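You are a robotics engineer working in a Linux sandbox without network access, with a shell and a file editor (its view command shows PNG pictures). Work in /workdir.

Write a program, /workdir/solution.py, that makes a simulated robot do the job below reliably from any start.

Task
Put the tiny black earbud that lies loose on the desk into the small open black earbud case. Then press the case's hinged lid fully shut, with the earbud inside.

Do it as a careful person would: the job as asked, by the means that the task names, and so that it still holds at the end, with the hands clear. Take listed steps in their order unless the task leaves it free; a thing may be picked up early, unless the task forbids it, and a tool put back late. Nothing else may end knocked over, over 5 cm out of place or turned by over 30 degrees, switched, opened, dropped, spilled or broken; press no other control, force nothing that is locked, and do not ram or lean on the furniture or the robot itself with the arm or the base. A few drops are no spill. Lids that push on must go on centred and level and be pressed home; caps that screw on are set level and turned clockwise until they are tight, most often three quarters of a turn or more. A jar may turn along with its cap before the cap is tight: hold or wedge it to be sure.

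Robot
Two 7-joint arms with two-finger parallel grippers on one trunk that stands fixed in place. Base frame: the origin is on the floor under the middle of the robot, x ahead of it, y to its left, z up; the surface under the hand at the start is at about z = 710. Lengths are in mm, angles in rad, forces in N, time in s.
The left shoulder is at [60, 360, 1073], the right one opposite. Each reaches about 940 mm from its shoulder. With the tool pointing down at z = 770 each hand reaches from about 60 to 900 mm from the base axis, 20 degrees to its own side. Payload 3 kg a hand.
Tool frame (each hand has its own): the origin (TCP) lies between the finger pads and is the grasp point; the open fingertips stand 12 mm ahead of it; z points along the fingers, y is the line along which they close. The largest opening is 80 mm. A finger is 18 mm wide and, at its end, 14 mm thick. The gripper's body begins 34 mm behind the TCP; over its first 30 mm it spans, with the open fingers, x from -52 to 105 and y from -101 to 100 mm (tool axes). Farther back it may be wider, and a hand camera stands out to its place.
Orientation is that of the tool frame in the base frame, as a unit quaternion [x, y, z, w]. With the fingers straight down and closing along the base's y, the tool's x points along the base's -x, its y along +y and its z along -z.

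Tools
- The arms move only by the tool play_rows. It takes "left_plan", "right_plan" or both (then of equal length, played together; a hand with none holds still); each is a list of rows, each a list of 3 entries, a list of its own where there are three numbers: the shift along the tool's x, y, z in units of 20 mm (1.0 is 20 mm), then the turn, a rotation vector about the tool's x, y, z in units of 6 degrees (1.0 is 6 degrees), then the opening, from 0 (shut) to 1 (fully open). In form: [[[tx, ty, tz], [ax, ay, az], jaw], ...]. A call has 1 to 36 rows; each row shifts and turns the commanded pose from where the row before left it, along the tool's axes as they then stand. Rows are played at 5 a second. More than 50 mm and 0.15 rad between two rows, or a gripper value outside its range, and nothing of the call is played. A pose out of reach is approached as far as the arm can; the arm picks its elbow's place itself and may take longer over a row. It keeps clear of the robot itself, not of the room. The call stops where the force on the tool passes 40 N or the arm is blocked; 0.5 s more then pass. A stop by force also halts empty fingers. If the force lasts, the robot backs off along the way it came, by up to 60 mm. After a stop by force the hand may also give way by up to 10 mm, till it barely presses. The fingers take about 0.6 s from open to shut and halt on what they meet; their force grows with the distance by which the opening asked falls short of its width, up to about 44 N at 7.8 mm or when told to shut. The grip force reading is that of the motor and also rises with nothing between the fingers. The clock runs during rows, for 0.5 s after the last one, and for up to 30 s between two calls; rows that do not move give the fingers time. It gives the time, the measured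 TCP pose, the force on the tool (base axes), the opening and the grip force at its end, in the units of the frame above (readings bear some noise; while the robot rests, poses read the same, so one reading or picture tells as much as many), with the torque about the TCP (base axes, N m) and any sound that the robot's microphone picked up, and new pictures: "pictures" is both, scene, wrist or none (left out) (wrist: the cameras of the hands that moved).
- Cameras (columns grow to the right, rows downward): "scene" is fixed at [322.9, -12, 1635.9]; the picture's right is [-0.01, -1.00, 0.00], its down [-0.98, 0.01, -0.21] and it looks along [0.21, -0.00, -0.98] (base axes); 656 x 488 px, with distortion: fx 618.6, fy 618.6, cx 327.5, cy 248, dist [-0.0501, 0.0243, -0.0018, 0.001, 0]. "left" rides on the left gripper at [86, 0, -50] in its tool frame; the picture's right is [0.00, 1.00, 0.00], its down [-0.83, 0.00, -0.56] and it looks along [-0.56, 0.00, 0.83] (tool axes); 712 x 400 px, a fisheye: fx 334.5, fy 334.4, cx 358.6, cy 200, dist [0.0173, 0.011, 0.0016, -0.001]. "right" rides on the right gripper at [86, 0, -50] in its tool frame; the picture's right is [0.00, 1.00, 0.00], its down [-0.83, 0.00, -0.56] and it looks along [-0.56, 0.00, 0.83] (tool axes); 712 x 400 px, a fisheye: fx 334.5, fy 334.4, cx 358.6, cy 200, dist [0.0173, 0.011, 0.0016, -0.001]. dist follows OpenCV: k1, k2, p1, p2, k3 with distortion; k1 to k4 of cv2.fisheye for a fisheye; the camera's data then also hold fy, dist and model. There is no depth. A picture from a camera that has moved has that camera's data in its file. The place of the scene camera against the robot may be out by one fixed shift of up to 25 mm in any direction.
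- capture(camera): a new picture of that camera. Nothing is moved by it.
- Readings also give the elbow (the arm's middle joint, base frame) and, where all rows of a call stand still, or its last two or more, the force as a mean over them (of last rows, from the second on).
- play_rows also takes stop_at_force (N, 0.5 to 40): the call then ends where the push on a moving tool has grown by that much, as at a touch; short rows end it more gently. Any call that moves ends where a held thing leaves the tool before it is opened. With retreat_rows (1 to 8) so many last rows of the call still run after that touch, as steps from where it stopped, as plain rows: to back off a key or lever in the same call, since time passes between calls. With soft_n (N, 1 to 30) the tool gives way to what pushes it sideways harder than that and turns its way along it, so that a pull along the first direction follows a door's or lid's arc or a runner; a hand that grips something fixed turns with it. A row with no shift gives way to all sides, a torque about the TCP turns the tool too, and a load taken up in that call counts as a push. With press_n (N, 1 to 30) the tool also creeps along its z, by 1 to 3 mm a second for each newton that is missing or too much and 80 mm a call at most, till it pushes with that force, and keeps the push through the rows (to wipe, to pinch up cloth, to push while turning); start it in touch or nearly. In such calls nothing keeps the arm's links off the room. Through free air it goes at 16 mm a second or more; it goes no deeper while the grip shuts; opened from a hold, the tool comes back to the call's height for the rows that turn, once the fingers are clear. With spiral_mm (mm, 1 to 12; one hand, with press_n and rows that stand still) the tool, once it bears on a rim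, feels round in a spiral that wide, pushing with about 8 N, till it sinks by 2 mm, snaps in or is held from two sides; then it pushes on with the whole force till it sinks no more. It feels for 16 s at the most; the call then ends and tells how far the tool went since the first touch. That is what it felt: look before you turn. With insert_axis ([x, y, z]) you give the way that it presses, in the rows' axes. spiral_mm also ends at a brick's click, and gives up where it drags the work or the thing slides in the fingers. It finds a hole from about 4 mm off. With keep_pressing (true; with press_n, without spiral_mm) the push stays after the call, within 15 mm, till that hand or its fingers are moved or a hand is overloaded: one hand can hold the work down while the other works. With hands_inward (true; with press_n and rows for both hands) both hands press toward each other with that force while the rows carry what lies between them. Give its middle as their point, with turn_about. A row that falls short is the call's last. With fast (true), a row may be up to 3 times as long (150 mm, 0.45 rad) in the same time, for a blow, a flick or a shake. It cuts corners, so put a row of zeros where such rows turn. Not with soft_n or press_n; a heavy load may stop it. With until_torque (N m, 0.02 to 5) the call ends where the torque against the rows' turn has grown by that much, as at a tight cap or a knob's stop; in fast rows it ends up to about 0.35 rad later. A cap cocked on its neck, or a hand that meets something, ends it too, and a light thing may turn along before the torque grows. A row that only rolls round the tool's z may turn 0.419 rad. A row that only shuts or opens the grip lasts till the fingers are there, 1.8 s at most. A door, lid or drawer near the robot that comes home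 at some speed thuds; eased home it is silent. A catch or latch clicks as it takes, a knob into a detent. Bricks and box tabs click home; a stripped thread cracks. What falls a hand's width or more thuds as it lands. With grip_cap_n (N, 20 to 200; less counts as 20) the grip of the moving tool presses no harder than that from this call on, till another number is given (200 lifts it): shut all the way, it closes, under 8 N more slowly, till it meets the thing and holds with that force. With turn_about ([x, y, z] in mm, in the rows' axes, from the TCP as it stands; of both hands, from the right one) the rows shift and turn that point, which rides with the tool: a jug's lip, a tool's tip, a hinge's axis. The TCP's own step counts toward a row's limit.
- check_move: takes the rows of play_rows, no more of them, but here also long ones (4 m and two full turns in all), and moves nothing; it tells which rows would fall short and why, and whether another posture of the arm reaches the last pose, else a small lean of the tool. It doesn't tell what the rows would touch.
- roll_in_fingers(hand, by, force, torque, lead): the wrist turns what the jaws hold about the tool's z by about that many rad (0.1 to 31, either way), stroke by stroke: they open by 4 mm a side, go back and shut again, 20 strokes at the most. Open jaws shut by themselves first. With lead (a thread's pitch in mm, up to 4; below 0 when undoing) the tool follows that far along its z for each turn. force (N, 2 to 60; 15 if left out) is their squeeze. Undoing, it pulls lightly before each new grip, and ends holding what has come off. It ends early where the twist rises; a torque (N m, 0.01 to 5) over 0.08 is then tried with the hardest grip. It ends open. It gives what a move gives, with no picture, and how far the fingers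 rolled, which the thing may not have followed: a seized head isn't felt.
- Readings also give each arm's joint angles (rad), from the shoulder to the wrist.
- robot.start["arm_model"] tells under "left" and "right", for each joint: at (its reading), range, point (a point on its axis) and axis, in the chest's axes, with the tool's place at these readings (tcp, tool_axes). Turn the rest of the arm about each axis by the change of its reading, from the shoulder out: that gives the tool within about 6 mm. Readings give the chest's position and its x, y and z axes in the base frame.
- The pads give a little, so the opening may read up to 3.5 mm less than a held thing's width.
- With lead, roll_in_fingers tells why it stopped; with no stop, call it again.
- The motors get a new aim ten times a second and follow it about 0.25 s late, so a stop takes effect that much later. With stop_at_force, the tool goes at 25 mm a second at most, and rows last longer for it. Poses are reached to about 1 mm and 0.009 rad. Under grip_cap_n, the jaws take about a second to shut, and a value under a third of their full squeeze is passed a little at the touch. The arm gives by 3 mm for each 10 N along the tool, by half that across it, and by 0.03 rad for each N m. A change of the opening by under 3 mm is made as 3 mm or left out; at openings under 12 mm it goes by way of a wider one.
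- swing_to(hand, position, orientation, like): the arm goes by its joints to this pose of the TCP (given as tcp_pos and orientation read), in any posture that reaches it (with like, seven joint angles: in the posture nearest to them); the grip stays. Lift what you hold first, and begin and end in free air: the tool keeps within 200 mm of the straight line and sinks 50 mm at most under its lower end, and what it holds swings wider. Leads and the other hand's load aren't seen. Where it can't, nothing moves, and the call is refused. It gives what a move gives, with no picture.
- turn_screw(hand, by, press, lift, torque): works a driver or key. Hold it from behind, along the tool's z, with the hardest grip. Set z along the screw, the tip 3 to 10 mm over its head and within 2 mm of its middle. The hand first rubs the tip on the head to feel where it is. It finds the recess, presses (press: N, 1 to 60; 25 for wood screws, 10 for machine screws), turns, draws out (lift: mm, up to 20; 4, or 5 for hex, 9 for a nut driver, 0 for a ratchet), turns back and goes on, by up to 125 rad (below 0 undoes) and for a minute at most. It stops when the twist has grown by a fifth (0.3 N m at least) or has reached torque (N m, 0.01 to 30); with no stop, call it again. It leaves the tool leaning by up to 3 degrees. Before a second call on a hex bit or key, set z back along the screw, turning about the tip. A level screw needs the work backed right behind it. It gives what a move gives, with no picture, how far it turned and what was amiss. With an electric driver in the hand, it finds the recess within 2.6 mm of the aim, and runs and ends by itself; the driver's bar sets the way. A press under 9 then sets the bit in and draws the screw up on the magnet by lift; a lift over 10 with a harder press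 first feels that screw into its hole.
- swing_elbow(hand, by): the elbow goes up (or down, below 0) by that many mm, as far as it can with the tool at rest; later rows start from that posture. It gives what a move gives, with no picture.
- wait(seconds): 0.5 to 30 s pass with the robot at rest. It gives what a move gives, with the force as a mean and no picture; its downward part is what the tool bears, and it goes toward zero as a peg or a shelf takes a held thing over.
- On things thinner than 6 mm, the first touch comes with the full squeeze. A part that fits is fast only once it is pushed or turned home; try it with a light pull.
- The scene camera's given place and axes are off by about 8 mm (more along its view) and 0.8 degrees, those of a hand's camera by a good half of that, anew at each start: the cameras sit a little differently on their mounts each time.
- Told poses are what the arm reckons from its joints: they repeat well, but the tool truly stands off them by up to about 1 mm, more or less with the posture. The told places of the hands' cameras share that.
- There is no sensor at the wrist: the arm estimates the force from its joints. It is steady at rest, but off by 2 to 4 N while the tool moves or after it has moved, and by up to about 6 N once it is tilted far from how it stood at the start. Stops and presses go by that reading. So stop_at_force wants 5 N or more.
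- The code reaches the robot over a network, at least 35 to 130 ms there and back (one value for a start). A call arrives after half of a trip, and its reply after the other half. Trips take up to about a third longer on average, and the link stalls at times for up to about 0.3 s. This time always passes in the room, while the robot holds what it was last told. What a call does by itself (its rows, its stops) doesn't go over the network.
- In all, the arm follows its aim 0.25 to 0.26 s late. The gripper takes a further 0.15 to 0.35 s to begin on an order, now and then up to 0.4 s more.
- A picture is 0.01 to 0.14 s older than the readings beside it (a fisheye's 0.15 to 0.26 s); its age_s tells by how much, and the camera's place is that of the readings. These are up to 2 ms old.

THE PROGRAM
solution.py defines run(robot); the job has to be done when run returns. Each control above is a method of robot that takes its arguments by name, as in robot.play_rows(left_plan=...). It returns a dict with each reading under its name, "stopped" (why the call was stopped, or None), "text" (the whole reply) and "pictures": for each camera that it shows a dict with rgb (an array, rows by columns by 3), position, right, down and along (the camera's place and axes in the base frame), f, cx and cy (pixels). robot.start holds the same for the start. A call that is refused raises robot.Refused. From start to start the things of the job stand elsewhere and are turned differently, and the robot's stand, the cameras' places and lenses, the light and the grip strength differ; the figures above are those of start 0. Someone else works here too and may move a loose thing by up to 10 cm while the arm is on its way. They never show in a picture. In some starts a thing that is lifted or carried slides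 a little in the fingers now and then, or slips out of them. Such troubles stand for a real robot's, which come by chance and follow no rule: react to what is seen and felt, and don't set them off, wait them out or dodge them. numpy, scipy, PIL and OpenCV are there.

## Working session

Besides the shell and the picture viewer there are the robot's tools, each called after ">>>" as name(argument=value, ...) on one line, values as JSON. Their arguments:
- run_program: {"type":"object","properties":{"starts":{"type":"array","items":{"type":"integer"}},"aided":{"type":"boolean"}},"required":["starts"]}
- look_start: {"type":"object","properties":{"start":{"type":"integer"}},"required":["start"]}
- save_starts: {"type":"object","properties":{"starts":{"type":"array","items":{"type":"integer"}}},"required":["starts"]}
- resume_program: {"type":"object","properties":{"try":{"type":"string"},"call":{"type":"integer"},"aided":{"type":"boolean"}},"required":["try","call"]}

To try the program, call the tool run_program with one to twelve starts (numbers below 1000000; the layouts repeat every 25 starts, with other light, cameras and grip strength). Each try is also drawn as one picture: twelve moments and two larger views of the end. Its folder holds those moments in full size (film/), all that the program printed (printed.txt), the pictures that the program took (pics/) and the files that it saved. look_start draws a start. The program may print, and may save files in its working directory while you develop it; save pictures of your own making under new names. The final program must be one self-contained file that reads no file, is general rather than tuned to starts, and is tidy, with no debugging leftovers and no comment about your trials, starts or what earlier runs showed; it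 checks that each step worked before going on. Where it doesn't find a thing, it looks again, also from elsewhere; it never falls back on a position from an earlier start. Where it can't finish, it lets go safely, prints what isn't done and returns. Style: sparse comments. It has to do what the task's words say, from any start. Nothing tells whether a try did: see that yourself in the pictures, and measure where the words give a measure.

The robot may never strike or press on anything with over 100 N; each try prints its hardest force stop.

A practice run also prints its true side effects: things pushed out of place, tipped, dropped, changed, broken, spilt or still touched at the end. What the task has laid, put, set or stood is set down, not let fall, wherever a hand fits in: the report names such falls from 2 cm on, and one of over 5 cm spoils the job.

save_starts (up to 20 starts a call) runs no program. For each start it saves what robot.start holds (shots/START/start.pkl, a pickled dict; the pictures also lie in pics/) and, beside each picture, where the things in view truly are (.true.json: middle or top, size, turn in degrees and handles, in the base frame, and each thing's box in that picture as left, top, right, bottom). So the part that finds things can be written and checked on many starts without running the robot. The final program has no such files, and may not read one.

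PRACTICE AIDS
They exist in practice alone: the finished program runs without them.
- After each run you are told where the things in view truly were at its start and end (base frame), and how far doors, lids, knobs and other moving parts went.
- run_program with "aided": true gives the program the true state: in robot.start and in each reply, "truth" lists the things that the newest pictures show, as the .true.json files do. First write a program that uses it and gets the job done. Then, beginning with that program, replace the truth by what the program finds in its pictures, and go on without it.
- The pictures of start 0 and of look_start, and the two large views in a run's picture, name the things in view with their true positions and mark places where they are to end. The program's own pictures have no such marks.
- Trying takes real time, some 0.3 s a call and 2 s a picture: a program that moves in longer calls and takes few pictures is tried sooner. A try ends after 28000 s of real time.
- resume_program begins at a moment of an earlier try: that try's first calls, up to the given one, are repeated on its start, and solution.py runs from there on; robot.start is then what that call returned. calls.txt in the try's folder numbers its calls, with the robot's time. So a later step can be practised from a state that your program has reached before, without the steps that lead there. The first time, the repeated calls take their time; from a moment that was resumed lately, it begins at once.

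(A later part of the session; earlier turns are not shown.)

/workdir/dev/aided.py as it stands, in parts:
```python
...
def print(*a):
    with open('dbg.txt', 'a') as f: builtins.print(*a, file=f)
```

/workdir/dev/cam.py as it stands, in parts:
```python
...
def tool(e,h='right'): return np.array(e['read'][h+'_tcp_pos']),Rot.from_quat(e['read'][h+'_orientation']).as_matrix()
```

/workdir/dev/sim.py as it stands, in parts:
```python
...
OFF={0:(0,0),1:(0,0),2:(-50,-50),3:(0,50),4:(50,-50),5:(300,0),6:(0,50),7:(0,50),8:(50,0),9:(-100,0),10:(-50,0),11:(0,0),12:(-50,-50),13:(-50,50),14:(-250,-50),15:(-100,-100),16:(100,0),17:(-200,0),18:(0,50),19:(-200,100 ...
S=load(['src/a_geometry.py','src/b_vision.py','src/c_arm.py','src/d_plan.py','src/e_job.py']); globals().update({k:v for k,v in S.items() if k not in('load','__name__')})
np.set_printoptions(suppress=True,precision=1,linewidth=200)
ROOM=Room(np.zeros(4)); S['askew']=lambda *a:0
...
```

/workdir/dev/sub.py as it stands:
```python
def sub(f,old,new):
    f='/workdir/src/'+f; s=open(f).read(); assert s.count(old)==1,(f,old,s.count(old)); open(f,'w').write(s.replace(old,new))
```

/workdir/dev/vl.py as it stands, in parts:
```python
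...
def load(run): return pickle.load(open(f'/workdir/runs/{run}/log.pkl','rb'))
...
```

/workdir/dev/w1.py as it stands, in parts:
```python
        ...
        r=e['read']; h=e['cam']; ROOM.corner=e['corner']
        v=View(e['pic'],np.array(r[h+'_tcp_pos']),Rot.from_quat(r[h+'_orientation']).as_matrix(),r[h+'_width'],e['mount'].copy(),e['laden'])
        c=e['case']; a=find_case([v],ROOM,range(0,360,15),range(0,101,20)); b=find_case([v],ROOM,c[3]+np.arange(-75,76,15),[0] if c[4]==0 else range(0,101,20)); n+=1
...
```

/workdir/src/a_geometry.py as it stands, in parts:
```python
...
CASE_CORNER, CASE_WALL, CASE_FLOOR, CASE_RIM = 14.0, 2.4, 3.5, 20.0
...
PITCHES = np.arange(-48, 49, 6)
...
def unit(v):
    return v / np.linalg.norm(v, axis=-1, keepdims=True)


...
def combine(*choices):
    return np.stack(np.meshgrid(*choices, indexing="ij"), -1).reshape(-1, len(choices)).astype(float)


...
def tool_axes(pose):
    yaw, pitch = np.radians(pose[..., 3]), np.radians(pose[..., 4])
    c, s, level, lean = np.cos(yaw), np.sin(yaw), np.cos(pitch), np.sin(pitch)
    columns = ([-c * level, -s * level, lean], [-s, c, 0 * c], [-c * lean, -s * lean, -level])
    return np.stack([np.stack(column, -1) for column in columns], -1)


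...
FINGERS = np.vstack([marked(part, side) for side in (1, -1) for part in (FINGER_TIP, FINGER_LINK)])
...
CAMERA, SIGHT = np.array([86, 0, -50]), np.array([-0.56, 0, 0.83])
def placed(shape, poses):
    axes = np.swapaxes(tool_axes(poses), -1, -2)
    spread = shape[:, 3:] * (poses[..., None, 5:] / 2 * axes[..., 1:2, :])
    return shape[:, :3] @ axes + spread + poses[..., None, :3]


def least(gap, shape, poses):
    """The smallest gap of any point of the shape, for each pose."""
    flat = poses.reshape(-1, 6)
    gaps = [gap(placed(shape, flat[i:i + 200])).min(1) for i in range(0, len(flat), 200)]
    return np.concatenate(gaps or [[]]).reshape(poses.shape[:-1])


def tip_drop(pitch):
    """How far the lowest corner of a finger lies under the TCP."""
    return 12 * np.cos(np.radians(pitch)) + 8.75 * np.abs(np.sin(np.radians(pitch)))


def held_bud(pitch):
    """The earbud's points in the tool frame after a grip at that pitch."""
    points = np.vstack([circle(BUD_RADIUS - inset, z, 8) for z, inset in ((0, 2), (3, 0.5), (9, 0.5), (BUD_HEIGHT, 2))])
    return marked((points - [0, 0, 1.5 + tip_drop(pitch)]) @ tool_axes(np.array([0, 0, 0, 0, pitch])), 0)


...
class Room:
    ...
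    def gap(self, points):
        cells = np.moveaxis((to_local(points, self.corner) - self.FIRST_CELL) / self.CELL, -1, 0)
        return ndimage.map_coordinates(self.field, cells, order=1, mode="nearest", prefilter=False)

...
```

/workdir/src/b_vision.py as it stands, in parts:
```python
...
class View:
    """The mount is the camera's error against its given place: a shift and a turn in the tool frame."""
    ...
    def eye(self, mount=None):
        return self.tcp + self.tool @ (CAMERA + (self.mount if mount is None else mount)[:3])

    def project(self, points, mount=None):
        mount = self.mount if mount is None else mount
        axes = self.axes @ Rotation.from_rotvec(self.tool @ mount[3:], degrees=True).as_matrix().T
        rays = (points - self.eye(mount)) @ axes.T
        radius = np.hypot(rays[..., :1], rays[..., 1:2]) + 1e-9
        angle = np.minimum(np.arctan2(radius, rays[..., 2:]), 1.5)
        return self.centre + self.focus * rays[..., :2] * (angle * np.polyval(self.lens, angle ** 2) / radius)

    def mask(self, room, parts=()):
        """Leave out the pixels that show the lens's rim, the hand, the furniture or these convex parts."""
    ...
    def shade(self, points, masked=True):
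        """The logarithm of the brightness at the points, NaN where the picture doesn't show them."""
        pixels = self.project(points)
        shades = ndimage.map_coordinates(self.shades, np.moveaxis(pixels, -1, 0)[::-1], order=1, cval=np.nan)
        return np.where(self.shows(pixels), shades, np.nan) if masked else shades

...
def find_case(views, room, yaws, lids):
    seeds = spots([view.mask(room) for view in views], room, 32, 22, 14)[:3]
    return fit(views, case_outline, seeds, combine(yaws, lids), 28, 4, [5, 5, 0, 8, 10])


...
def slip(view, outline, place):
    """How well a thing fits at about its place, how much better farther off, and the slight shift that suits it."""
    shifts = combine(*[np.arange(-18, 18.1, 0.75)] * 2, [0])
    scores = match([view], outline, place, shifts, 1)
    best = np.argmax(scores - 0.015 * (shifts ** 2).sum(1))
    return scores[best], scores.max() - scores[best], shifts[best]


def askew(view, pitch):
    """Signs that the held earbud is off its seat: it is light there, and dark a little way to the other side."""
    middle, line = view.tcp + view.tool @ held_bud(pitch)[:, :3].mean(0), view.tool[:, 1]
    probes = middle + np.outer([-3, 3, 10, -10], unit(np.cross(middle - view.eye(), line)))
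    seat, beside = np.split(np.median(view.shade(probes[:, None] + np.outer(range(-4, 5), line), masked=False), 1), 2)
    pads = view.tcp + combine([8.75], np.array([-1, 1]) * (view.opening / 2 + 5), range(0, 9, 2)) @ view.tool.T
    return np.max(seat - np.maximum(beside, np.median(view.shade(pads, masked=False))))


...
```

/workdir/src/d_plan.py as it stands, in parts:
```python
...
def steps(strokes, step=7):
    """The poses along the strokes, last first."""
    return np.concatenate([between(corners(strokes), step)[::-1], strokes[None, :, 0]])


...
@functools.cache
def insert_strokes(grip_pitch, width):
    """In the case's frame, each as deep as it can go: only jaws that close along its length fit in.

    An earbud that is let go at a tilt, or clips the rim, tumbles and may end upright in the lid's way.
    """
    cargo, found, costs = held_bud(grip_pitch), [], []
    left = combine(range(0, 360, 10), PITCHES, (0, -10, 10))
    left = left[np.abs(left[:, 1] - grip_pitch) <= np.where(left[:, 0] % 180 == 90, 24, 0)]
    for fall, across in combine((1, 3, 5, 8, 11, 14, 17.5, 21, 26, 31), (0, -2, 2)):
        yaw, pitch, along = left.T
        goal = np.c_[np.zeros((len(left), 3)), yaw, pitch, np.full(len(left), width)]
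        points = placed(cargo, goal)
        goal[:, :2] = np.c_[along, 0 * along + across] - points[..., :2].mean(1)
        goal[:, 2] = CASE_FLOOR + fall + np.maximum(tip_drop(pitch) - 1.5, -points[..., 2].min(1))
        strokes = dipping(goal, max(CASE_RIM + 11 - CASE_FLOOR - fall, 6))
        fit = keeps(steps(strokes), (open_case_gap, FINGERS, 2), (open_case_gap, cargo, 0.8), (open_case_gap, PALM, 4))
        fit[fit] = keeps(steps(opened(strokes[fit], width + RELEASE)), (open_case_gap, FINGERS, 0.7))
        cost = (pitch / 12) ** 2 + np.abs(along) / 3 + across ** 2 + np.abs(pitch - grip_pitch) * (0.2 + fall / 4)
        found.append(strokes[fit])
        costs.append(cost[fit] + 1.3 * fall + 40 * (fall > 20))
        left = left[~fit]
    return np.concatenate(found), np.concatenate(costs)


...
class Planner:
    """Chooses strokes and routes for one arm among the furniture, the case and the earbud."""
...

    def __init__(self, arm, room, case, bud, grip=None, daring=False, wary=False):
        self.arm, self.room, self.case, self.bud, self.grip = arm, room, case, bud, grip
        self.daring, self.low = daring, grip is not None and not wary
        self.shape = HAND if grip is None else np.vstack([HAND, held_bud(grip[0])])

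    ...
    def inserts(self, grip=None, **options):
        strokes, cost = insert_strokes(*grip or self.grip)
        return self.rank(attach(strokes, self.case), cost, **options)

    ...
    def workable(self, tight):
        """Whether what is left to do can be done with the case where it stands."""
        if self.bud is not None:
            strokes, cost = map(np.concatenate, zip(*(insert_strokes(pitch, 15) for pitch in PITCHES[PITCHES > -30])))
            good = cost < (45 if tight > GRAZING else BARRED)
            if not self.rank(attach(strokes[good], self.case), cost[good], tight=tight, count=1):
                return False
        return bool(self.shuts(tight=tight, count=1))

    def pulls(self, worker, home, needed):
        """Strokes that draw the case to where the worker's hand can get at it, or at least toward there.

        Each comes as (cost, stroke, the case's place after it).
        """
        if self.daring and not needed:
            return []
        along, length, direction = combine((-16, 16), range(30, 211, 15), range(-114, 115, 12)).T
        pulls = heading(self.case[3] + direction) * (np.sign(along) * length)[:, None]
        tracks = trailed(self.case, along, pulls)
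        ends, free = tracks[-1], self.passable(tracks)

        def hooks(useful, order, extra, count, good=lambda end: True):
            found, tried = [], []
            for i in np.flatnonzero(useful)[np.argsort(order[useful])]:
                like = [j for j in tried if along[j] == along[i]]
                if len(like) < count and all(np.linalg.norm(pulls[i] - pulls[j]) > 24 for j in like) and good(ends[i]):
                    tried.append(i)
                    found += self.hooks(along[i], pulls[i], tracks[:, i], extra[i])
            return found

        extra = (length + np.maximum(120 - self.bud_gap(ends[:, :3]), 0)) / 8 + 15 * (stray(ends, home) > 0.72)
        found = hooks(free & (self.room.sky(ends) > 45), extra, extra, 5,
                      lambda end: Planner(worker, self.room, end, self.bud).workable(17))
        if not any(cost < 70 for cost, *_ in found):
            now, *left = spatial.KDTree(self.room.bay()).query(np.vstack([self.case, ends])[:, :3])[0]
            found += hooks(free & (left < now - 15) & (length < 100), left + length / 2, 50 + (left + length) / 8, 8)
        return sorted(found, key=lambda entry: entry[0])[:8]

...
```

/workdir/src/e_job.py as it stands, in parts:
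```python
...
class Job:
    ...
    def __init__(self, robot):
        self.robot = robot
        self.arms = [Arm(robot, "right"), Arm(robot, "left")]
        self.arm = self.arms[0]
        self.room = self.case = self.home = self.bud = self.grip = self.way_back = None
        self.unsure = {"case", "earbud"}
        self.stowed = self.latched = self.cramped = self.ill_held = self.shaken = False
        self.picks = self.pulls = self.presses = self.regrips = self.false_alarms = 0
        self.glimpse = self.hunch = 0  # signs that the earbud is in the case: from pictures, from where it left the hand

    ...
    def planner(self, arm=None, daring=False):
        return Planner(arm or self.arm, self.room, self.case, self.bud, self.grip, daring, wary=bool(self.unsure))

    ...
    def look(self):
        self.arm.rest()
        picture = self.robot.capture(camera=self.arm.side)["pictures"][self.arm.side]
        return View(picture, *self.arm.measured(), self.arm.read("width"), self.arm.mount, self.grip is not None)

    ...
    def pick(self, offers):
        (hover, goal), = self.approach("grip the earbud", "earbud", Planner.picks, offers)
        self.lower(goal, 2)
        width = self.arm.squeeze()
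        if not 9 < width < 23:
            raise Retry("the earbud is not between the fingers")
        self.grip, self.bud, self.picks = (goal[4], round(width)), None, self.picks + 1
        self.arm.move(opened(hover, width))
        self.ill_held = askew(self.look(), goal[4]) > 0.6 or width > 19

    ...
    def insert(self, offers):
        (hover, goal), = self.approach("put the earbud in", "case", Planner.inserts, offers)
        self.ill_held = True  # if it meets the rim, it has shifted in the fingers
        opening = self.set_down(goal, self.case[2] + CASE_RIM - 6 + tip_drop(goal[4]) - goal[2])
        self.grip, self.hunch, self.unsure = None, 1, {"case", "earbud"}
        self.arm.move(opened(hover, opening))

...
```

```bash
cd /workdir; cut -c1-75 runs/045_start416/printed.txt | uniq -c | head -20; python - <<'E'
import glob,cv2,numpy as np,os,json
fs=[f for f in sorted(glob.glob('runs/045_start416/pics/*.png')) if int(os.path.basename(f)[:3])>=18][:21]
ims=[]
for f in fs:
    im=cv2.imread(f)[60:380,200:520].copy(); im=cv2.resize((255*(im/255)**.6).astype(np.uint8),None,fx=.72,fy=.72,interpolation=cv2.INTER_AREA); cv2.putText(im,os.path.basename(f)[:-4],(4,16),0,.5,(0,0,255),1); ims.append(im)
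    j=json.load(open(f[:-4]+'.json')); y=np.array(j['right']); al=np.array(j['along']); dn=np.array(j['down']); z=.83*al-.56*dn; x=np.cross(y,z); tcp=np.array(j['position'])-86*x+50*z
    print(os.path.basename(f)[:5],tcp.round(),round(np.degrees(np.arctan2(-y[0],y[1]))),round(np.degrees(np.arcsin(x[2]))),end=' | ')
c=7; ims+=[0*ims[0]]*(-len(ims)%c)
cv2.imwrite('dev_a.png',np.vstack([np.hstack(ims[i:i+c]) for i in range(0,len(ims),c)]))
E
echo; sed -n '14,90p' runs/045_start416/calls.txt | awk '{printf "%s %s| ", $1,substr($4,1,4)}'
```

```text
      9 Trying again: the arm stopped: stopped in row 3 (right hand): the force on 
      2 Trying again: the arm stopped: stopped in row 4 (right hand): the force on 
      1 Trying again: the arm stopped: stopped in row 3 (right hand): the force on 
      1 Trying again: the arm stopped: stopped in row 4 (right hand): the force on 
      2 Trying again: the arm stopped: stopped in row 3 (right hand): the force on 
      1 Not done: the earbud is not in the case; the lid is not shut; the case is o
018_r [586.  67. 752.] -23 -48 | 025_r [549.  40. 815.] -23 -8 | 029_r [689. -16. 757.] 162 -18 | 036_r [689. -15. 757.] 162 -18 | 045_r [549.  50. 814.] 150 32 | 049_r [559.  -1. 854.] -130 32 | 053_r [685. -30. 757.] 150 -18 | 060_r [685. -31. 757.] 150 -18 | 069_r [549.  50. 814.] 150 32 | 073_r [559.  -0. 854.] -130 32 | 077_r [683. -29. 758.] 156 -18 | 084_r [683. -29. 758.] 156 -18 | 092_r [548.  49. 814.] 150 32 | 095_r [558.  -0. 855.] -130 32 | 099_r [683. -30. 758.] 162 -18 | 106_r [683. -29. 757.] 162 -18 | 114_r [549.  50. 814.] 150 32 | 117_r [558.   0. 854.] -130 32 | 121_r [684. -30. 758.] 162 -18 | 127_r [684. -29. 757.] 162 -18 | 131_r [572.  35. 760.] -23 -24 | 
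14 capt| 15 play| 16 play| 17 play| 18 play| 19 wait| 20 capt| 21 play| 22 wait| 23 capt| 24 play| 25 play| 26 play| 27 play| 28 wait| 29 capt| 30 play| 31 play| 32 play| 33 play| 34 play| 35 wait| 36 capt| 37 play| 38 wait| 39 capt| 40 play| 41 wait| 42 capt| 43 play| 44 play| 45 play| 46 play| 47 wait| 48 capt| 49 play| 50 play| 51 play| 52 play| 53 play| 54 wait| 55 capt| 56 play| 57 wait| 58 capt| 59 play| 60 wait| 61 capt| 62 play| 63 play| 64 play| 65 play| 66 wait| 67 capt| 68 play| 69 play| 70 play| 71 play| 72 play| 73 wait| 74 capt| 75 play| 76 wait| 77 capt| 78 play| 79 wait| 80 capt| 81 play| 82 play| 83 play| 84 play| 85 wait| 86 capt| 87 play| 88 play| 89 play| 90 play| 
```

View /workdir/dev_a.png

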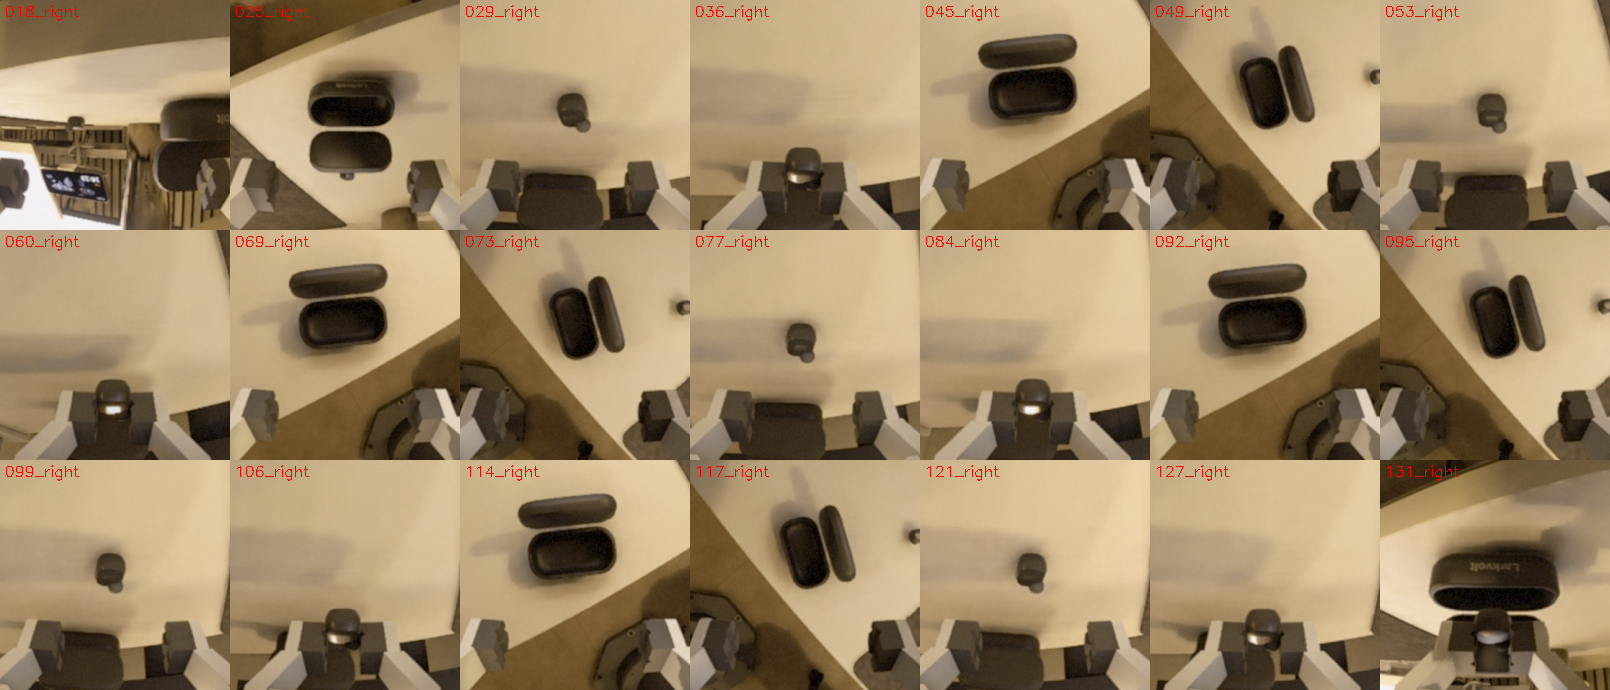

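```bash
cd /workdir; ls runs/045_start416/film; python - <<'E'
import glob,cv2,numpy as np,os,json
al_=[f for f in sorted(glob.glob('runs/045_start416/pics/*.png')) if int(os.path.basename(f)[:3])>=131]
fs=al_[:4]+al_[-3:]
ims=[]
for f in al_:
    j=json.load(open(f[:-4]+'.json')); y=np.array(j['right']); al=np.array(j['along']); dn=np.array(j['down']); z=.83*al-.56*dn; x=np.cross(y,z); tcp=np.array(j['position'])-86*x+50*z
    print(os.path.basename(f)[:3],*tcp.round().astype(int),round(np.degrees(np.arctan2(-y[0],y[1]))),round(np.degrees(np.arcsin(x[2]))),end=' | ')
for f in fs:
    im=cv2.imread(f)[160:380,250:470].copy(); im=(255*(im/255)**.6).astype(np.uint8); cv2.putText(im,os.path.basename(f)[:-4],(4,16),0,.5,(0,0,255),1); ims.append(im)
top=np.hstack(ims)
F=sorted(glob.glob('runs/045_start416/film/*'))[7:10]
bot=np.hstack([cv2.resize(cv2.imread(f),(513,380)) for f in F]); bot=cv2.resize(bot,(top.shape[1],380))
cv2.imwrite('dev_a.png',np.vstack([top,bot]))
E
echo; sed -n '104,125p' runs/045_start416/calls.txt | awk '{printf "%s %s %s| ", $1,$2,substr($4,1,4)}'; head -1 runs/045_start416/printed.txt
```

```text
00_0s.png
01_20s.png
02_70s.png
03_85s.png
04_110s.png
05_133s.png
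06_160s.png
07_201s.png
08_250s.png
09_277s.png
10_326s.png
11_376s.png
131 572 35 760 -23 -24 | 138 573 34 758 -24 -24 | 146 574 35 757 -23 -24 | 153 576 36 757 -24 -24 | 161 576 35 758 -24 -24 | 168 575 35 757 -23 -24 | 176 576 34 757 -24 -25 | 183 577 35 757 -23 -24 | 191 575 36 757 -24 -24 | 198 576 38 757 -24 -24 | 205 577 37 757 -23 -24 | 213 578 37 756 -24 -24 | 220 580 36 758 -24 -24 | 228 580 36 756 -23 -24 | 235 582 37 757 -23 -24 | 
104 241.1 wait| 105 241.2 capt| 106 249.9 play| 107 251.0 wait| 108 251.1 capt| 109 252.2 play| 110 253.7 play| 111 254.8 wait| 112 256.0 play| 113 257.0 play| 114 258.1 wait| 115 258.2 capt| 116 259.2 play| 117 260.8 play| 118 261.9 wait| 119 263.1 play| 120 264.3 play| 121 265.4 wait| 122 265.5 capt| 123 266.6 play| 124 268.0 play| 125 269.1 wait| Trying again: the arm stopped: stopped in row 3 (right hand): the force on the tool changed by as much as was asked; the commanded pose now lies on the row's line, as far along as the tool got.
```

View /workdir/dev_a.png

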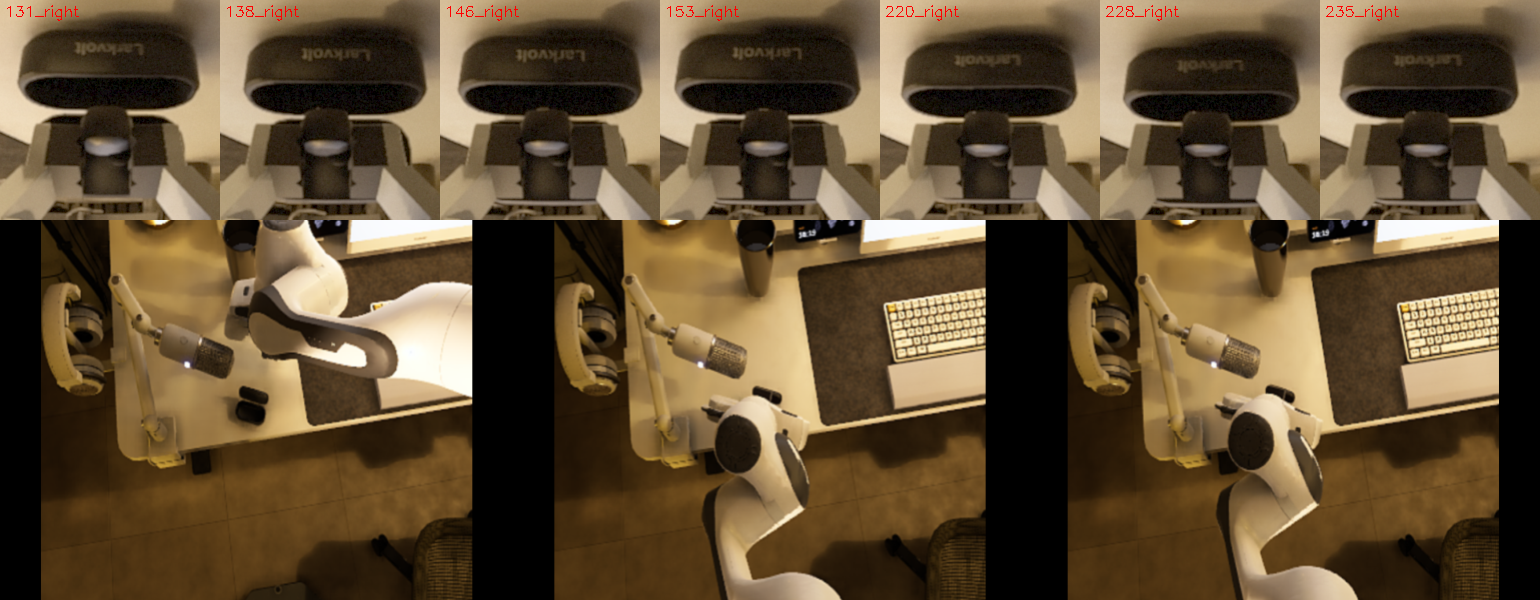

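```bash
cd /workdir/dev; export OMP_NUM_THREADS=1; cat > w2.py <<'E'
from sim import *
import glob,json,cv2,os
def view(d,n,opening,mount,laden=False):
    f=glob.glob(f'../runs/{d}/pics/{n:03d}_[lr]*.png')[0]; j=json.load(open(f[:-4]+'.json')); j['rgb']=cv2.imread(f)[...,::-1]
    j0=json.load(open(f'../runs/{d}/pics/000_'+f.split('_')[-1][:-4]+'.json')); R0=tool_axes(np.zeros(6))
    A0=np.array([j0[k] for k in('right','down','along')])@R0; A=np.array([j[k] for k in('right','down','along')]); R=np.linalg.solve(A,A0)
    return View(j,np.array(j['position'])-R@CAMERA,R,opening,mount,laden)
if __name__=='__main__':
    d='045_start416'; m=np.zeros(6); ROOM.corner=np.array([542.5,-92.5,710,0])
    s,c=S['calibrate']([view(d,10,44,m),view(d,14,10,m)],ROOM); print(s,c,m); ROOM.corner=c
    print('first',find_case([view(d,10,44,m),view(d,14,10,m)],ROOM,range(0,360,15),[100]),'truth 628 112 -113')
    for n in (36,60,84,106,127): print(n,'askew %.2f'%S['askew'] (view(d,n,15,m,True),-18) if 0 else '', '%.2f'%askew(view(d,n,15,m,True),-18))
    s,case=find_case([view(d,114,60,m)],ROOM,range(0,360,15),[100]); print(s,case, find_case([view(d,117,60,m)],ROOM,range(0,360,15),[100]))
    print('131',slip(view(d,131,15,m,True).mask(ROOM),case_outline,case))
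    t=np.array([599,30,710,-111,100.]); print('235 vs end truth',slip(view(d,235,15,m,True).mask(ROOM),case_outline,t))
    st,co=insert_strokes(-18,15); k=(st[:,1,3]==90)&(st[:,1,4]==-24); print(st[k][np.argmin(co[k])],co[k].min())
E
python w2.py
```

```text
0.8996016 [543.5 -93.5 710.    0. ] [-1.1  1.3 -6.3  0.4 -0.2 -0.2]
first (np.float32(0.9188974), array([629.2, 112.3, 710. , 246.8,  92.9])) truth 628 112 -113
36  0.68
60  1.26
84  1.42
106  0.70
127  0.44
0.91626394 [584.5  30.  710.  246.7 100.8] (np.float32(0.92506534), array([584.6,  30.2, 710. , 247.1, 100.5]))
131 (np.float32(0.7276204), np.float32(0.029010415), array([0.8, 0. , 0. ]))
235 vs end truth (np.float32(0.7767165), np.float32(0.009872913), array([-1.5,  1.5,  0. ]))
[[ -0.  -12.8  47.3  90.  -24.   15. ]
 [ -0.   -1.   20.8  90.  -24.   15. ]] 8.0
```

```bash
cd /workdir/dev; export OMP_NUM_THREADS=1; cat > w3.py <<'E'
from w2 import *
import pickle
V=[]
for f in sorted(glob.glob('../runs/02[3-8]*/log.pkl')+glob.glob('../runs/0[34]*/log.pkl')):
    for i,e in enumerate(pickle.load(open(f,'rb'))):
        if e.get('tag')!='fetch' or not e['laden']: continue
        r=e['read']; h=e['cam']; R=Rot.from_quat(r[h+'_orientation']).as_matrix()
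        V.append((f[8:11]+'_'+f.split('start')[1][:-8],View(e['pic'],np.array(r[h+'_tcp_pos']),R,r[h+'_width'],e['mount'].copy(),True),round(np.degrees(np.arctan2(R[2,0],-R[2,2]))/6)*6,e['pic']['rgb']))
m=np.array([-1.1,1.3,-6.3,.4,-.2,-.2])
for n in (36,60,84,106,127): V.append(('416_%d'%n,view('045_start416',n,15,m,True),-18,cv2.imread(f'../runs/045_start416/pics/{n:03d}_right.png')[...,::-1]))
def new(view,pitch,offs):
    middle, line = view.tcp + view.tool @ held_bud(pitch)[:, :3].mean(0), view.tool[:, 1]
    probes = middle + np.multiply.outer(np.outer([-1,1],offs+[-10]), unit(np.cross(middle - view.eye(), line)))
    sh=np.median(view.shade(probes[...,None,:] + np.outer(range(-4, 5), line), masked=False), -1)
    pads = view.tcp + combine([8.75], np.array([-1, 1]) * (view.opening / 2 + 5), range(0, 9, 2)) @ view.tool.T
    return np.max(sh[:,:-1].min(1) - np.maximum(sh[:,-1], np.median(view.shade(pads, masked=False))))
ims=[]; print(len(V))
for name,v,p,rgb in V:
    a=askew(v,p); b=[new(v,p,o) for o in ([3,6],[3,5,7],[3,7],[4,8])]
    if max(a,*b)>.3:
        print(name,p,'%.2f'%a,np.round(b,2).tolist()); c=v.project(v.tcp+v.tool@held_bud(p)[:,:3].mean(0)).astype(int)
        im=cv2.resize((255*(np.array(rgb)[c[1]-55:c[1]+55,c[0]-45:c[0]+45,::-1]/255)**.6).astype(np.uint8),None,fx=1.6,fy=1.6); cv2.drawMarker(im,(72,88),(0,255,0),0,6); cv2.putText(im,name,(2,14),0,.45,(0,0,255),1); ims.append(im)
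c=10; ims+=[0*ims[0]]*(-len(ims)%c); cv2.imwrite('../dev_a.png',np.vstack([np.hstack(ims[i:i+c]) for i in range(0,len(ims),c)]))
E
python w3.py
```

```text
65
023_104 -24 -0.21 [-0.20999999344348907, -0.20999999344348907, -0.20999999344348907, 0.5799999833106995]
026_105 -30 -0.27 [-0.27000001072883606, -0.27000001072883606, -0.27000001072883606, 0.75]
416_36 -18 0.68 [-0.15000000596046448, -0.15000000596046448, -0.15000000596046448, -0.15000000596046448]
416_60 -18 1.39 [-0.23000000417232513, -0.25, -0.20999999344348907, -0.23000000417232513]
416_84 -18 1.52 [-0.1899999976158142, -0.20999999344348907, -0.17000000178813934, -0.20000000298023224]
416_106 -18 0.70 [-0.25, -0.25, -0.25, -0.25]
416_127 -18 0.53 [-0.27000001072883606, -0.27000001072883606, -0.27000001072883606, -0.25]
```

View /workdir/dev_a.png

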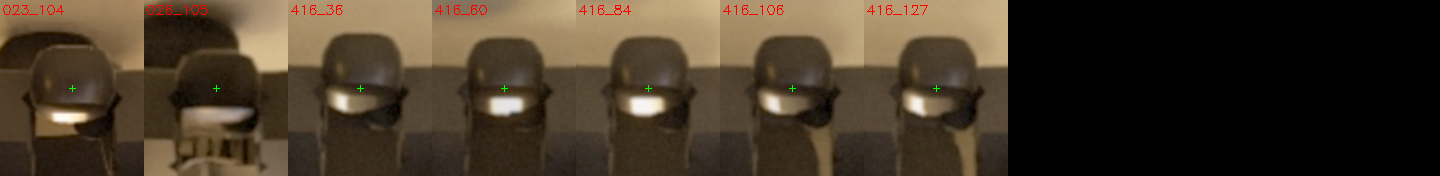

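```bash
cd /workdir/dev; export OMP_NUM_THREADS=1; cat >> w3.py <<'E'
for s in (-9,-7,7,9):
    A=[]
    for name,v,p,rgb in V:
        t=v.tcp; mid=t+v.tool@held_bud(p)[:,:3].mean(0); d=unit(np.cross(mid-v.eye(),v.tool[:,1])); hb=S['held_bud']
        S['held_bud']=held_bud=lambda q,hb=hb,d=d,v=v: hb(q)+np.r_[s*d@v.tool,0]
        A.append((askew(v,p),new(v,p,[3,6]),new(v,p,[2.5,5.5]))); S['held_bud']=held_bud=hb
    print('shift',s,(np.array(A)>.6).mean(0).round(2).tolist())
for f in sorted(glob.glob('../runs/01[3-8]*/log.pkl')+glob.glob('../runs/020*/log.pkl')):
    for e in pickle.load(open(f,'rb')):
        if not e.get('laden') or 'mount' not in e: continue
        r=e['read']; h=e['cam']; R=Rot.from_quat(r[h+'_orientation']).as_matrix(); p=round(np.degrees(np.arctan2(R[2,0],-R[2,2]))/6)*6
        v=View(e['pic'],np.array(r[h+'_tcp_pos']),R,r[h+'_width'],e['mount'].copy(),True); a,b=askew(v,p),new(v,p,[3,6])
        if max(a,b)>.5: print(f[8:20],e['tag'],'%.2f %.2f'%(a,b))
E
python w3.py | tail -n +9; cat inject.py | head -30
```

```text
shift -9 [0.86, 0.86, 0.83]
shift -7 [0.69, 0.69, 0.66]
shift 7 [0.68, 0.49, 0.45]
shift 9 [0.51, 0.4, 0.45]
018_start102 deliver 1.32 1.32
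020_start102 deliver 1.45 1.45
020_start107 survey 1.08 0.93
020_start107 deliver 0.58 0.49
020_start107 deliver 0.90 0.82
020_start107 survey 1.07 1.07
020_start107 survey 0.60 0.60


# ---- dev: the program drops the earbud itself once, somewhere on its way, to practise the recovery
_move = Arm.move; DROP = {}
def move(self, *path, **o):
    job = JOB[0]
    if not DROP and job.grip is not None and job.step == 'deliver' and span(self.pose, path[-1]) > 60:
        rng = np.random.default_rng(int(abs(self.robot.start['right_tcp_pos'][0] * 1000 + self.mount[0] * 1e5)))
        poses = between(np.array([self.pose, *path]), 22); k = DROP['k'] = int(rng.uniform(0.15, 1.0) * len(poses)) + 1
        self.play(poses[:k]); dbg('    INJECT drop at', self.pose)
        self.squeezing = False; self.play([opened(self.pose, 24)], hold=4); self.squeezing = True; self.play([self.pose], hold=8); self.resync()
        raise Retry('injected drop')
    return _move(self, *path, **o)
Arm.move = move
```

```bash
cd /workdir/dev; export OMP_NUM_THREADS=1; cp -r ../src ../src_bak8; python - <<'E'
from sub import sub
sub('b_vision.py', '''    """Signs that the held earbud is off its seat: it is light there, and dark a little way to the other side."""
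    middle, line = view.tcp + view.tool @ held_bud(pitch)[:, :3].mean(0), view.tool[:, 1]
    probes = middle + np.outer([-3, 3, 10, -10], unit(np.cross(middle - view.eye(), line)))
    seat, beside = np.split(np.median(view.shade(probes[:, None] + np.outer(range(-4, 5), line), masked=False), 1), 2)
''', '''    """Signs that the held earbud is off its seat: more than a glint is light there, and the other side is dark."""
    middle, line = view.tcp + view.tool @ held_bud(pitch)[:, :3].mean(0), view.tool[:, 1]
    probes = middle + np.outer([-3, 3, -6, 6, 10, -10], unit(np.cross(middle - view.eye(), line)))
    *seat, beside = np.split(np.median(view.shade(probes[:, None] + np.outer(range(-4, 5), line), masked=False), 1), 3)
''')
sub('b_vision.py', "return np.max(seat - np.maximum(beside,", "return np.max(np.minimum(*seat) - np.maximum(beside,")
sub('d_plan.py', '''def insert_strokes(grip_pitch, width):
    """In the case's frame, each as deep as it can go: only jaws that close along its length fit in.
''', '''def insert_strokes(grip_pitch, width, shallow):
    """In the case's frame, each as deep as it can go or (shallow) with the fingers hardly past the rim.
''')
sub('d_plan.py', '''    An earbud that is let go at a tilt, or clips the rim, tumbles and may end upright in the lid's way.
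''', '''    Only jaws that close along the case's length fit in. An earbud that is let go at a tilt, or clips
    the rim, tumbles and may end upright in the lid's way.
''')
sub('d_plan.py', "for fall, across in combine((1, 3, 5, 8, 11, 14, 17.5, 21, 26, 31), (0, -2, 2)):", "for fall, across in combine((1, 3, 5, 8, 11) * (not shallow) + (14, 17.5, 21, 26, 31), (0, -2, 2)):")
sub('d_plan.py', '''        points = placed(cargo, goal)
        goal[:, :2] = np.c_[along, 0 * along + across] - points[..., :2].mean(1)
        goal[:, 2] = CASE_FLOOR + fall + np.maximum(tip_drop(pitch) - 1.5, -points[..., 2].min(1))
''', '''        goal[:, 2] = CASE_FLOOR + fall + np.maximum(tip_drop(pitch) - 1.5, -placed(cargo, goal)[..., 2].min(1))
        fingers, bud = placed(FINGERS, goal), placed(cargo, goal)
        sunk = np.hstack([np.where(fingers[..., 2:] < CASE_RIM, fingers, bud[:, :1]), bud])[..., :2]
        goal[:, :2] = np.c_[along, 0 * along + across] - (sunk.min(1) + sunk.max(1)) / 2
''')
sub('d_plan.py', "grip=None, daring=False, wary=False):", "grip=None, daring=False, wary=False, shallow=False):")
sub('d_plan.py', "self.daring, self.low = daring, grip is not None and not wary", "self.daring, self.shallow, self.low = daring, shallow, grip is not None and not wary")
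sub('d_plan.py', "insert_strokes(*grip or self.grip)", "insert_strokes(*grip or self.grip, self.shallow)")
sub('d_plan.py', '''            strokes, cost = map(np.concatenate, zip(*(insert_strokes(pitch, 15) for pitch in PITCHES[PITCHES > -30])))
''', '''            kinds = [insert_strokes(pitch, 15, self.shallow) for pitch in PITCHES[PITCHES > -30]]
            strokes, cost = map(np.concatenate, zip(*kinds))
''')
sub('d_plan.py', "Planner(worker, self.room, end, self.bud).workable(17)", "Planner(worker, self.room, end, self.bud, shallow=self.shallow).workable(17)")
sub('e_job.py', "self.ill_held = self.shaken = False", "self.ill_held = self.shallow = self.shaken = False")
sub('e_job.py', "self.grip, daring, wary=bool(self.unsure))", "self.grip, daring, bool(self.unsure), self.shallow)")
sub('e_job.py', "self.ill_held = askew(self.look(), goal[4]) > 0.6 or width > 19", "self.ill_held = width > 19 or self.picks < 3 and askew(self.look(), goal[4]) > 0.6")
sub('e_job.py', "self.ill_held = True  # if it meets the rim, it has shifted in the fingers", "self.ill_held = self.shallow = True  # if it meets the rim: grip anew, and don't go as deep again")
sub('e_job.py', '''self.grip, self.hunch, self.unsure = None, 1, {"case", "earbud"}''', '''self.grip, self.shallow, self.hunch, self.unsure = None, False, 1, {"case", "earbud"}''')
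E
cat > xi.py <<'E'
from sim import *
for p in (-36,-24,-18,-12,0,12,18,24):
    st,c=insert_strokes(p,15,False); g=st[:,1]; pts=placed(held_bud(p),g); ac=pts.mean(1)[:,1]; fall=(pts[...,2].min(1)-CASE_FLOOR).round(); al=pts.mean(1)[:,0]; gap=least(open_case_gap,FINGERS,steps(st)).min(0)
    k=[i for i in np.lexsort((g[:,4],g[:,3])) if abs(al[i])<5 and 80<=g[i,3]%180<=100 and c[i]<30 and g[i,3]%180!=100]
    print('grip %3d'%p,' '.join('%d/p%d:%d,%.1f,g%.1f'%(g[i,3],g[i,4],fall[i],ac[i],gap[i]) for i in k))
E
python xi.py
```

```text
grip -36 80/p-36:11,-2.0,g2.6 90/p-36:8,-0.0,g3.3 90/p-30:8,-0.0,g2.5 90/p-18:3,-3.1,g2.6 90/p-12:1,-3.1,g2.6
grip -24 80/p-24:11,-2.0,g3.1 90/p-30:3,0.2,g2.0 90/p-24:3,-0.2,g2.0 90/p-18:1,-2.2,g3.5 90/p-12:1,-2.1,g3.6 90/p-6:1,-2.0,g3.6 270/p-24:18,-0.0,g3.6 270/p0:3,1.9,g3.7
grip -18 80/p-18:14,-0.0,g2.3 90/p-30:1,1.1,g2.0 90/p-24:1,0.7,g2.2 90/p-18:1,0.2,g2.4 90/p-12:1,-1.6,g3.7 90/p-6:1,-1.5,g4.1 260/p-18:17,-2.0,g3.5 270/p-18:14,0.0,g4.4 270/p0:1,-0.6,g2.3 270/p6:1,1.6,g3.5
grip -12 80/p-12:14,0.7,g2.3 90/p-30:1,1.9,g2.0 90/p-24:1,-0.5,g2.2 90/p-18:1,-0.8,g2.6 90/p-12:1,-1.2,g2.5 90/p-6:1,-1.1,g3.9 90/p0:5,-2.8,g4.8 260/p-12:14,-0.7,g2.6 270/p-12:11,3.3,g3.7 270/p0:1,-1.2,g2.9 270/p6:1,1.1,g3.8 270/p12:1,1.7,g3.4
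grip   0 80/p0:11,-0.0,g2.8 90/p-18:3,0.5,g3.2 90/p-12:1,0.4,g2.1 90/p-6:1,0.2,g2.3 90/p0:8,-2.0,g3.8 260/p0:11,0.0,g2.8 270/p0:8,-2.0,g3.8 270/p6:1,0.2,g2.3 270/p12:1,0.4,g2.1 270/p18:3,0.5,g3.2
grip  12 80/p12:14,-0.7,g2.6 90/p-12:1,1.7,g3.4 90/p-6:1,1.1,g3.8 90/p0:1,-1.2,g2.9 90/p12:11,3.3,g3.7 260/p12:14,0.7,g2.3 270/p0:5,-2.8,g4.8 270/p6:1,-1.1,g3.9 270/p12:1,-1.2,g2.5 270/p18:1,-0.8,g2.6 270/p24:1,-0.5,g2.2 270/p30:1,1.9,g2.0
grip  18 80/p18:17,-2.0,g3.5 90/p-6:1,1.6,g3.5 90/p0:1,-0.6,g2.3 90/p18:14,-0.0,g4.4 260/p18:14,0.0,g2.3 270/p6:1,-1.5,g4.1 270/p12:1,-1.6,g3.7 270/p18:1,0.2,g2.4 270/p24:1,0.7,g2.2 270/p30:1,1.1,g2.0
grip  24 90/p0:3,1.9,g3.7 90/p24:18,-0.0,g3.6 260/p24:11,-2.0,g3.1 270/p6:1,-2.0,g3.6 270/p12:1,-2.1,g3.6 270/p18:1,-2.2,g3.5 270/p24:3,-0.2,g2.0 270/p30:3,0.2,g2.0
```

```bash
cd /workdir; diff -r src_bak8 src; wc -l src/*.py; cat dev/xi.py
```

```text
diff -r src_bak8/b_vision.py src/b_vision.py
299c299
<     """Signs that the held earbud is off its seat: it is light there, and dark a little way to the other side."""
---
>     """Signs that the held earbud is off its seat: more than a glint is light there, and the other side is dark."""
301,302c301,302
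<     probes = middle + np.outer([-3, 3, 10, -10], unit(np.cross(middle - view.eye(), line)))
<     seat, beside = np.split(np.median(view.shade(probes[:, None] + np.outer(range(-4, 5), line), masked=False), 1), 2)
---
>     probes = middle + np.outer([-3, 3, -6, 6, 10, -10], unit(np.cross(middle - view.eye(), line)))
>     *seat, beside = np.split(np.median(view.shade(probes[:, None] + np.outer(range(-4, 5), line), masked=False), 1), 3)
304c304
<     return np.max(seat - np.maximum(beside, np.median(view.shade(pads, masked=False))))
---
>     return np.max(np.minimum(*seat) - np.maximum(beside, np.median(view.shade(pads, masked=False))))
diff -r src_bak8/d_plan.py src/d_plan.py
54,55c54,55
< def insert_strokes(grip_pitch, width):
<     """In the case's frame, each as deep as it can go: only jaws that close along its length fit in.
---
> def insert_strokes(grip_pitch, width, shallow):
>     """In the case's frame, each as deep as it can go or (shallow) with the fingers hardly past the rim.
57c57,58
<     An earbud that is let go at a tilt, or clips the rim, tumbles and may end upright in the lid's way.
---
>     Only jaws that close along the case's length fit in. An earbud that is let go at a tilt, or clips
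>     the rim, tumbles and may end upright in the lid's way.
62c63
<     for fall, across in combine((1, 3, 5, 8, 11, 14, 17.5, 21, 26, 31), (0, -2, 2)):
---
>     for fall, across in combine((1, 3, 5, 8, 11) * (not shallow) + (14, 17.5, 21, 26, 31), (0, -2, 2)):
65,67c66,69
<         points = placed(cargo, goal)
<         goal[:, :2] = np.c_[along, 0 * along + across] - points[..., :2].mean(1)
<         goal[:, 2] = CASE_FLOOR + fall + np.maximum(tip_drop(pitch) - 1.5, -points[..., 2].min(1))
---
>         goal[:, 2] = CASE_FLOOR + fall + np.maximum(tip_drop(pitch) - 1.5, -placed(cargo, goal)[..., 2].min(1))
>         fingers, bud = placed(FINGERS, goal), placed(cargo, goal)
>         sunk = np.hstack([np.where(fingers[..., 2:] < CASE_RIM, fingers, bud[:, :1]), bud])[..., :2]
>         goal[:, :2] = np.c_[along, 0 * along + across] - (sunk.min(1) + sunk.max(1)) / 2
187c189
<     def __init__(self, arm, room, case, bud, grip=None, daring=False, wary=False):
---
>     def __init__(self, arm, room, case, bud, grip=None, daring=False, wary=False, shallow=False):
189c191
<         self.daring, self.low = daring, grip is not None and not wary
---
>         self.daring, self.shallow, self.low = daring, shallow, grip is not None and not wary
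328c330
<         strokes, cost = insert_strokes(*grip or self.grip)
---
>         strokes, cost = insert_strokes(*grip or self.grip, self.shallow)
368c370,371
<             strokes, cost = map(np.concatenate, zip(*(insert_strokes(pitch, 15) for pitch in PITCHES[PITCHES > -30])))
---
>             kinds = [insert_strokes(pitch, 15, self.shallow) for pitch in PITCHES[PITCHES > -30]]
>             strokes, cost = map(np.concatenate, zip(*kinds))
397c400
<                       lambda end: Planner(worker, self.room, end, self.bud).workable(17))
---
>                       lambda end: Planner(worker, self.room, end, self.bud, shallow=self.shallow).workable(17))
diff -r src_bak8/e_job.py src/e_job.py
17c17
<         self.stowed = self.latched = self.cramped = self.ill_held = self.shaken = False
---
>         self.stowed = self.latched = self.cramped = self.ill_held = self.shallow = self.shaken = False
24c24
<         return Planner(arm or self.arm, self.room, self.case, self.bud, self.grip, daring, wary=bool(self.unsure))
---
>         return Planner(arm or self.arm, self.room, self.case, self.bud, self.grip, daring, bool(self.unsure), self.shallow)
192c192
<         self.ill_held = askew(self.look(), goal[4]) > 0.6 or width > 19
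---
>         self.ill_held = width > 19 or self.picks < 3 and askew(self.look(), goal[4]) > 0.6
216c216
<         self.ill_held = True  # if it meets the rim, it has shifted in the fingers
---
>         self.ill_held = self.shallow = True  # if it meets the rim: grip anew, and don't go as deep again
218c218
<         self.grip, self.hunch, self.unsure = None, 1, {"case", "earbud"}
---
>         self.grip, self.shallow, self.hunch, self.unsure = None, False, 1, {"case", "earbud"}
  272 src/a_geometry.py
  313 src/b_vision.py
  127 src/c_arm.py
  430 src/d_plan.py
  362 src/e_job.py
 1504 total
from sim import *
for p in (-36,-24,-18,-12,0,12,18,24):
    st,c=insert_strokes(p,15,False); g=st[:,1]; pts=placed(held_bud(p),g); ac=pts.mean(1)[:,1]; fall=(pts[...,2].min(1)-CASE_FLOOR).round(); al=pts.mean(1)[:,0]; gap=least(open_case_gap,FINGERS,steps(st)).min(0)
    k=[i for i in np.lexsort((g[:,4],g[:,3])) if abs(al[i])<5 and 80<=g[i,3]%180<=100 and c[i]<30 and g[i,3]%180!=100]
    print('grip %3d'%p,' '.join('%d/p%d:%d,%.1f,g%.1f'%(g[i,3],g[i,4],fall[i],ac[i],gap[i]) for i in k))
```

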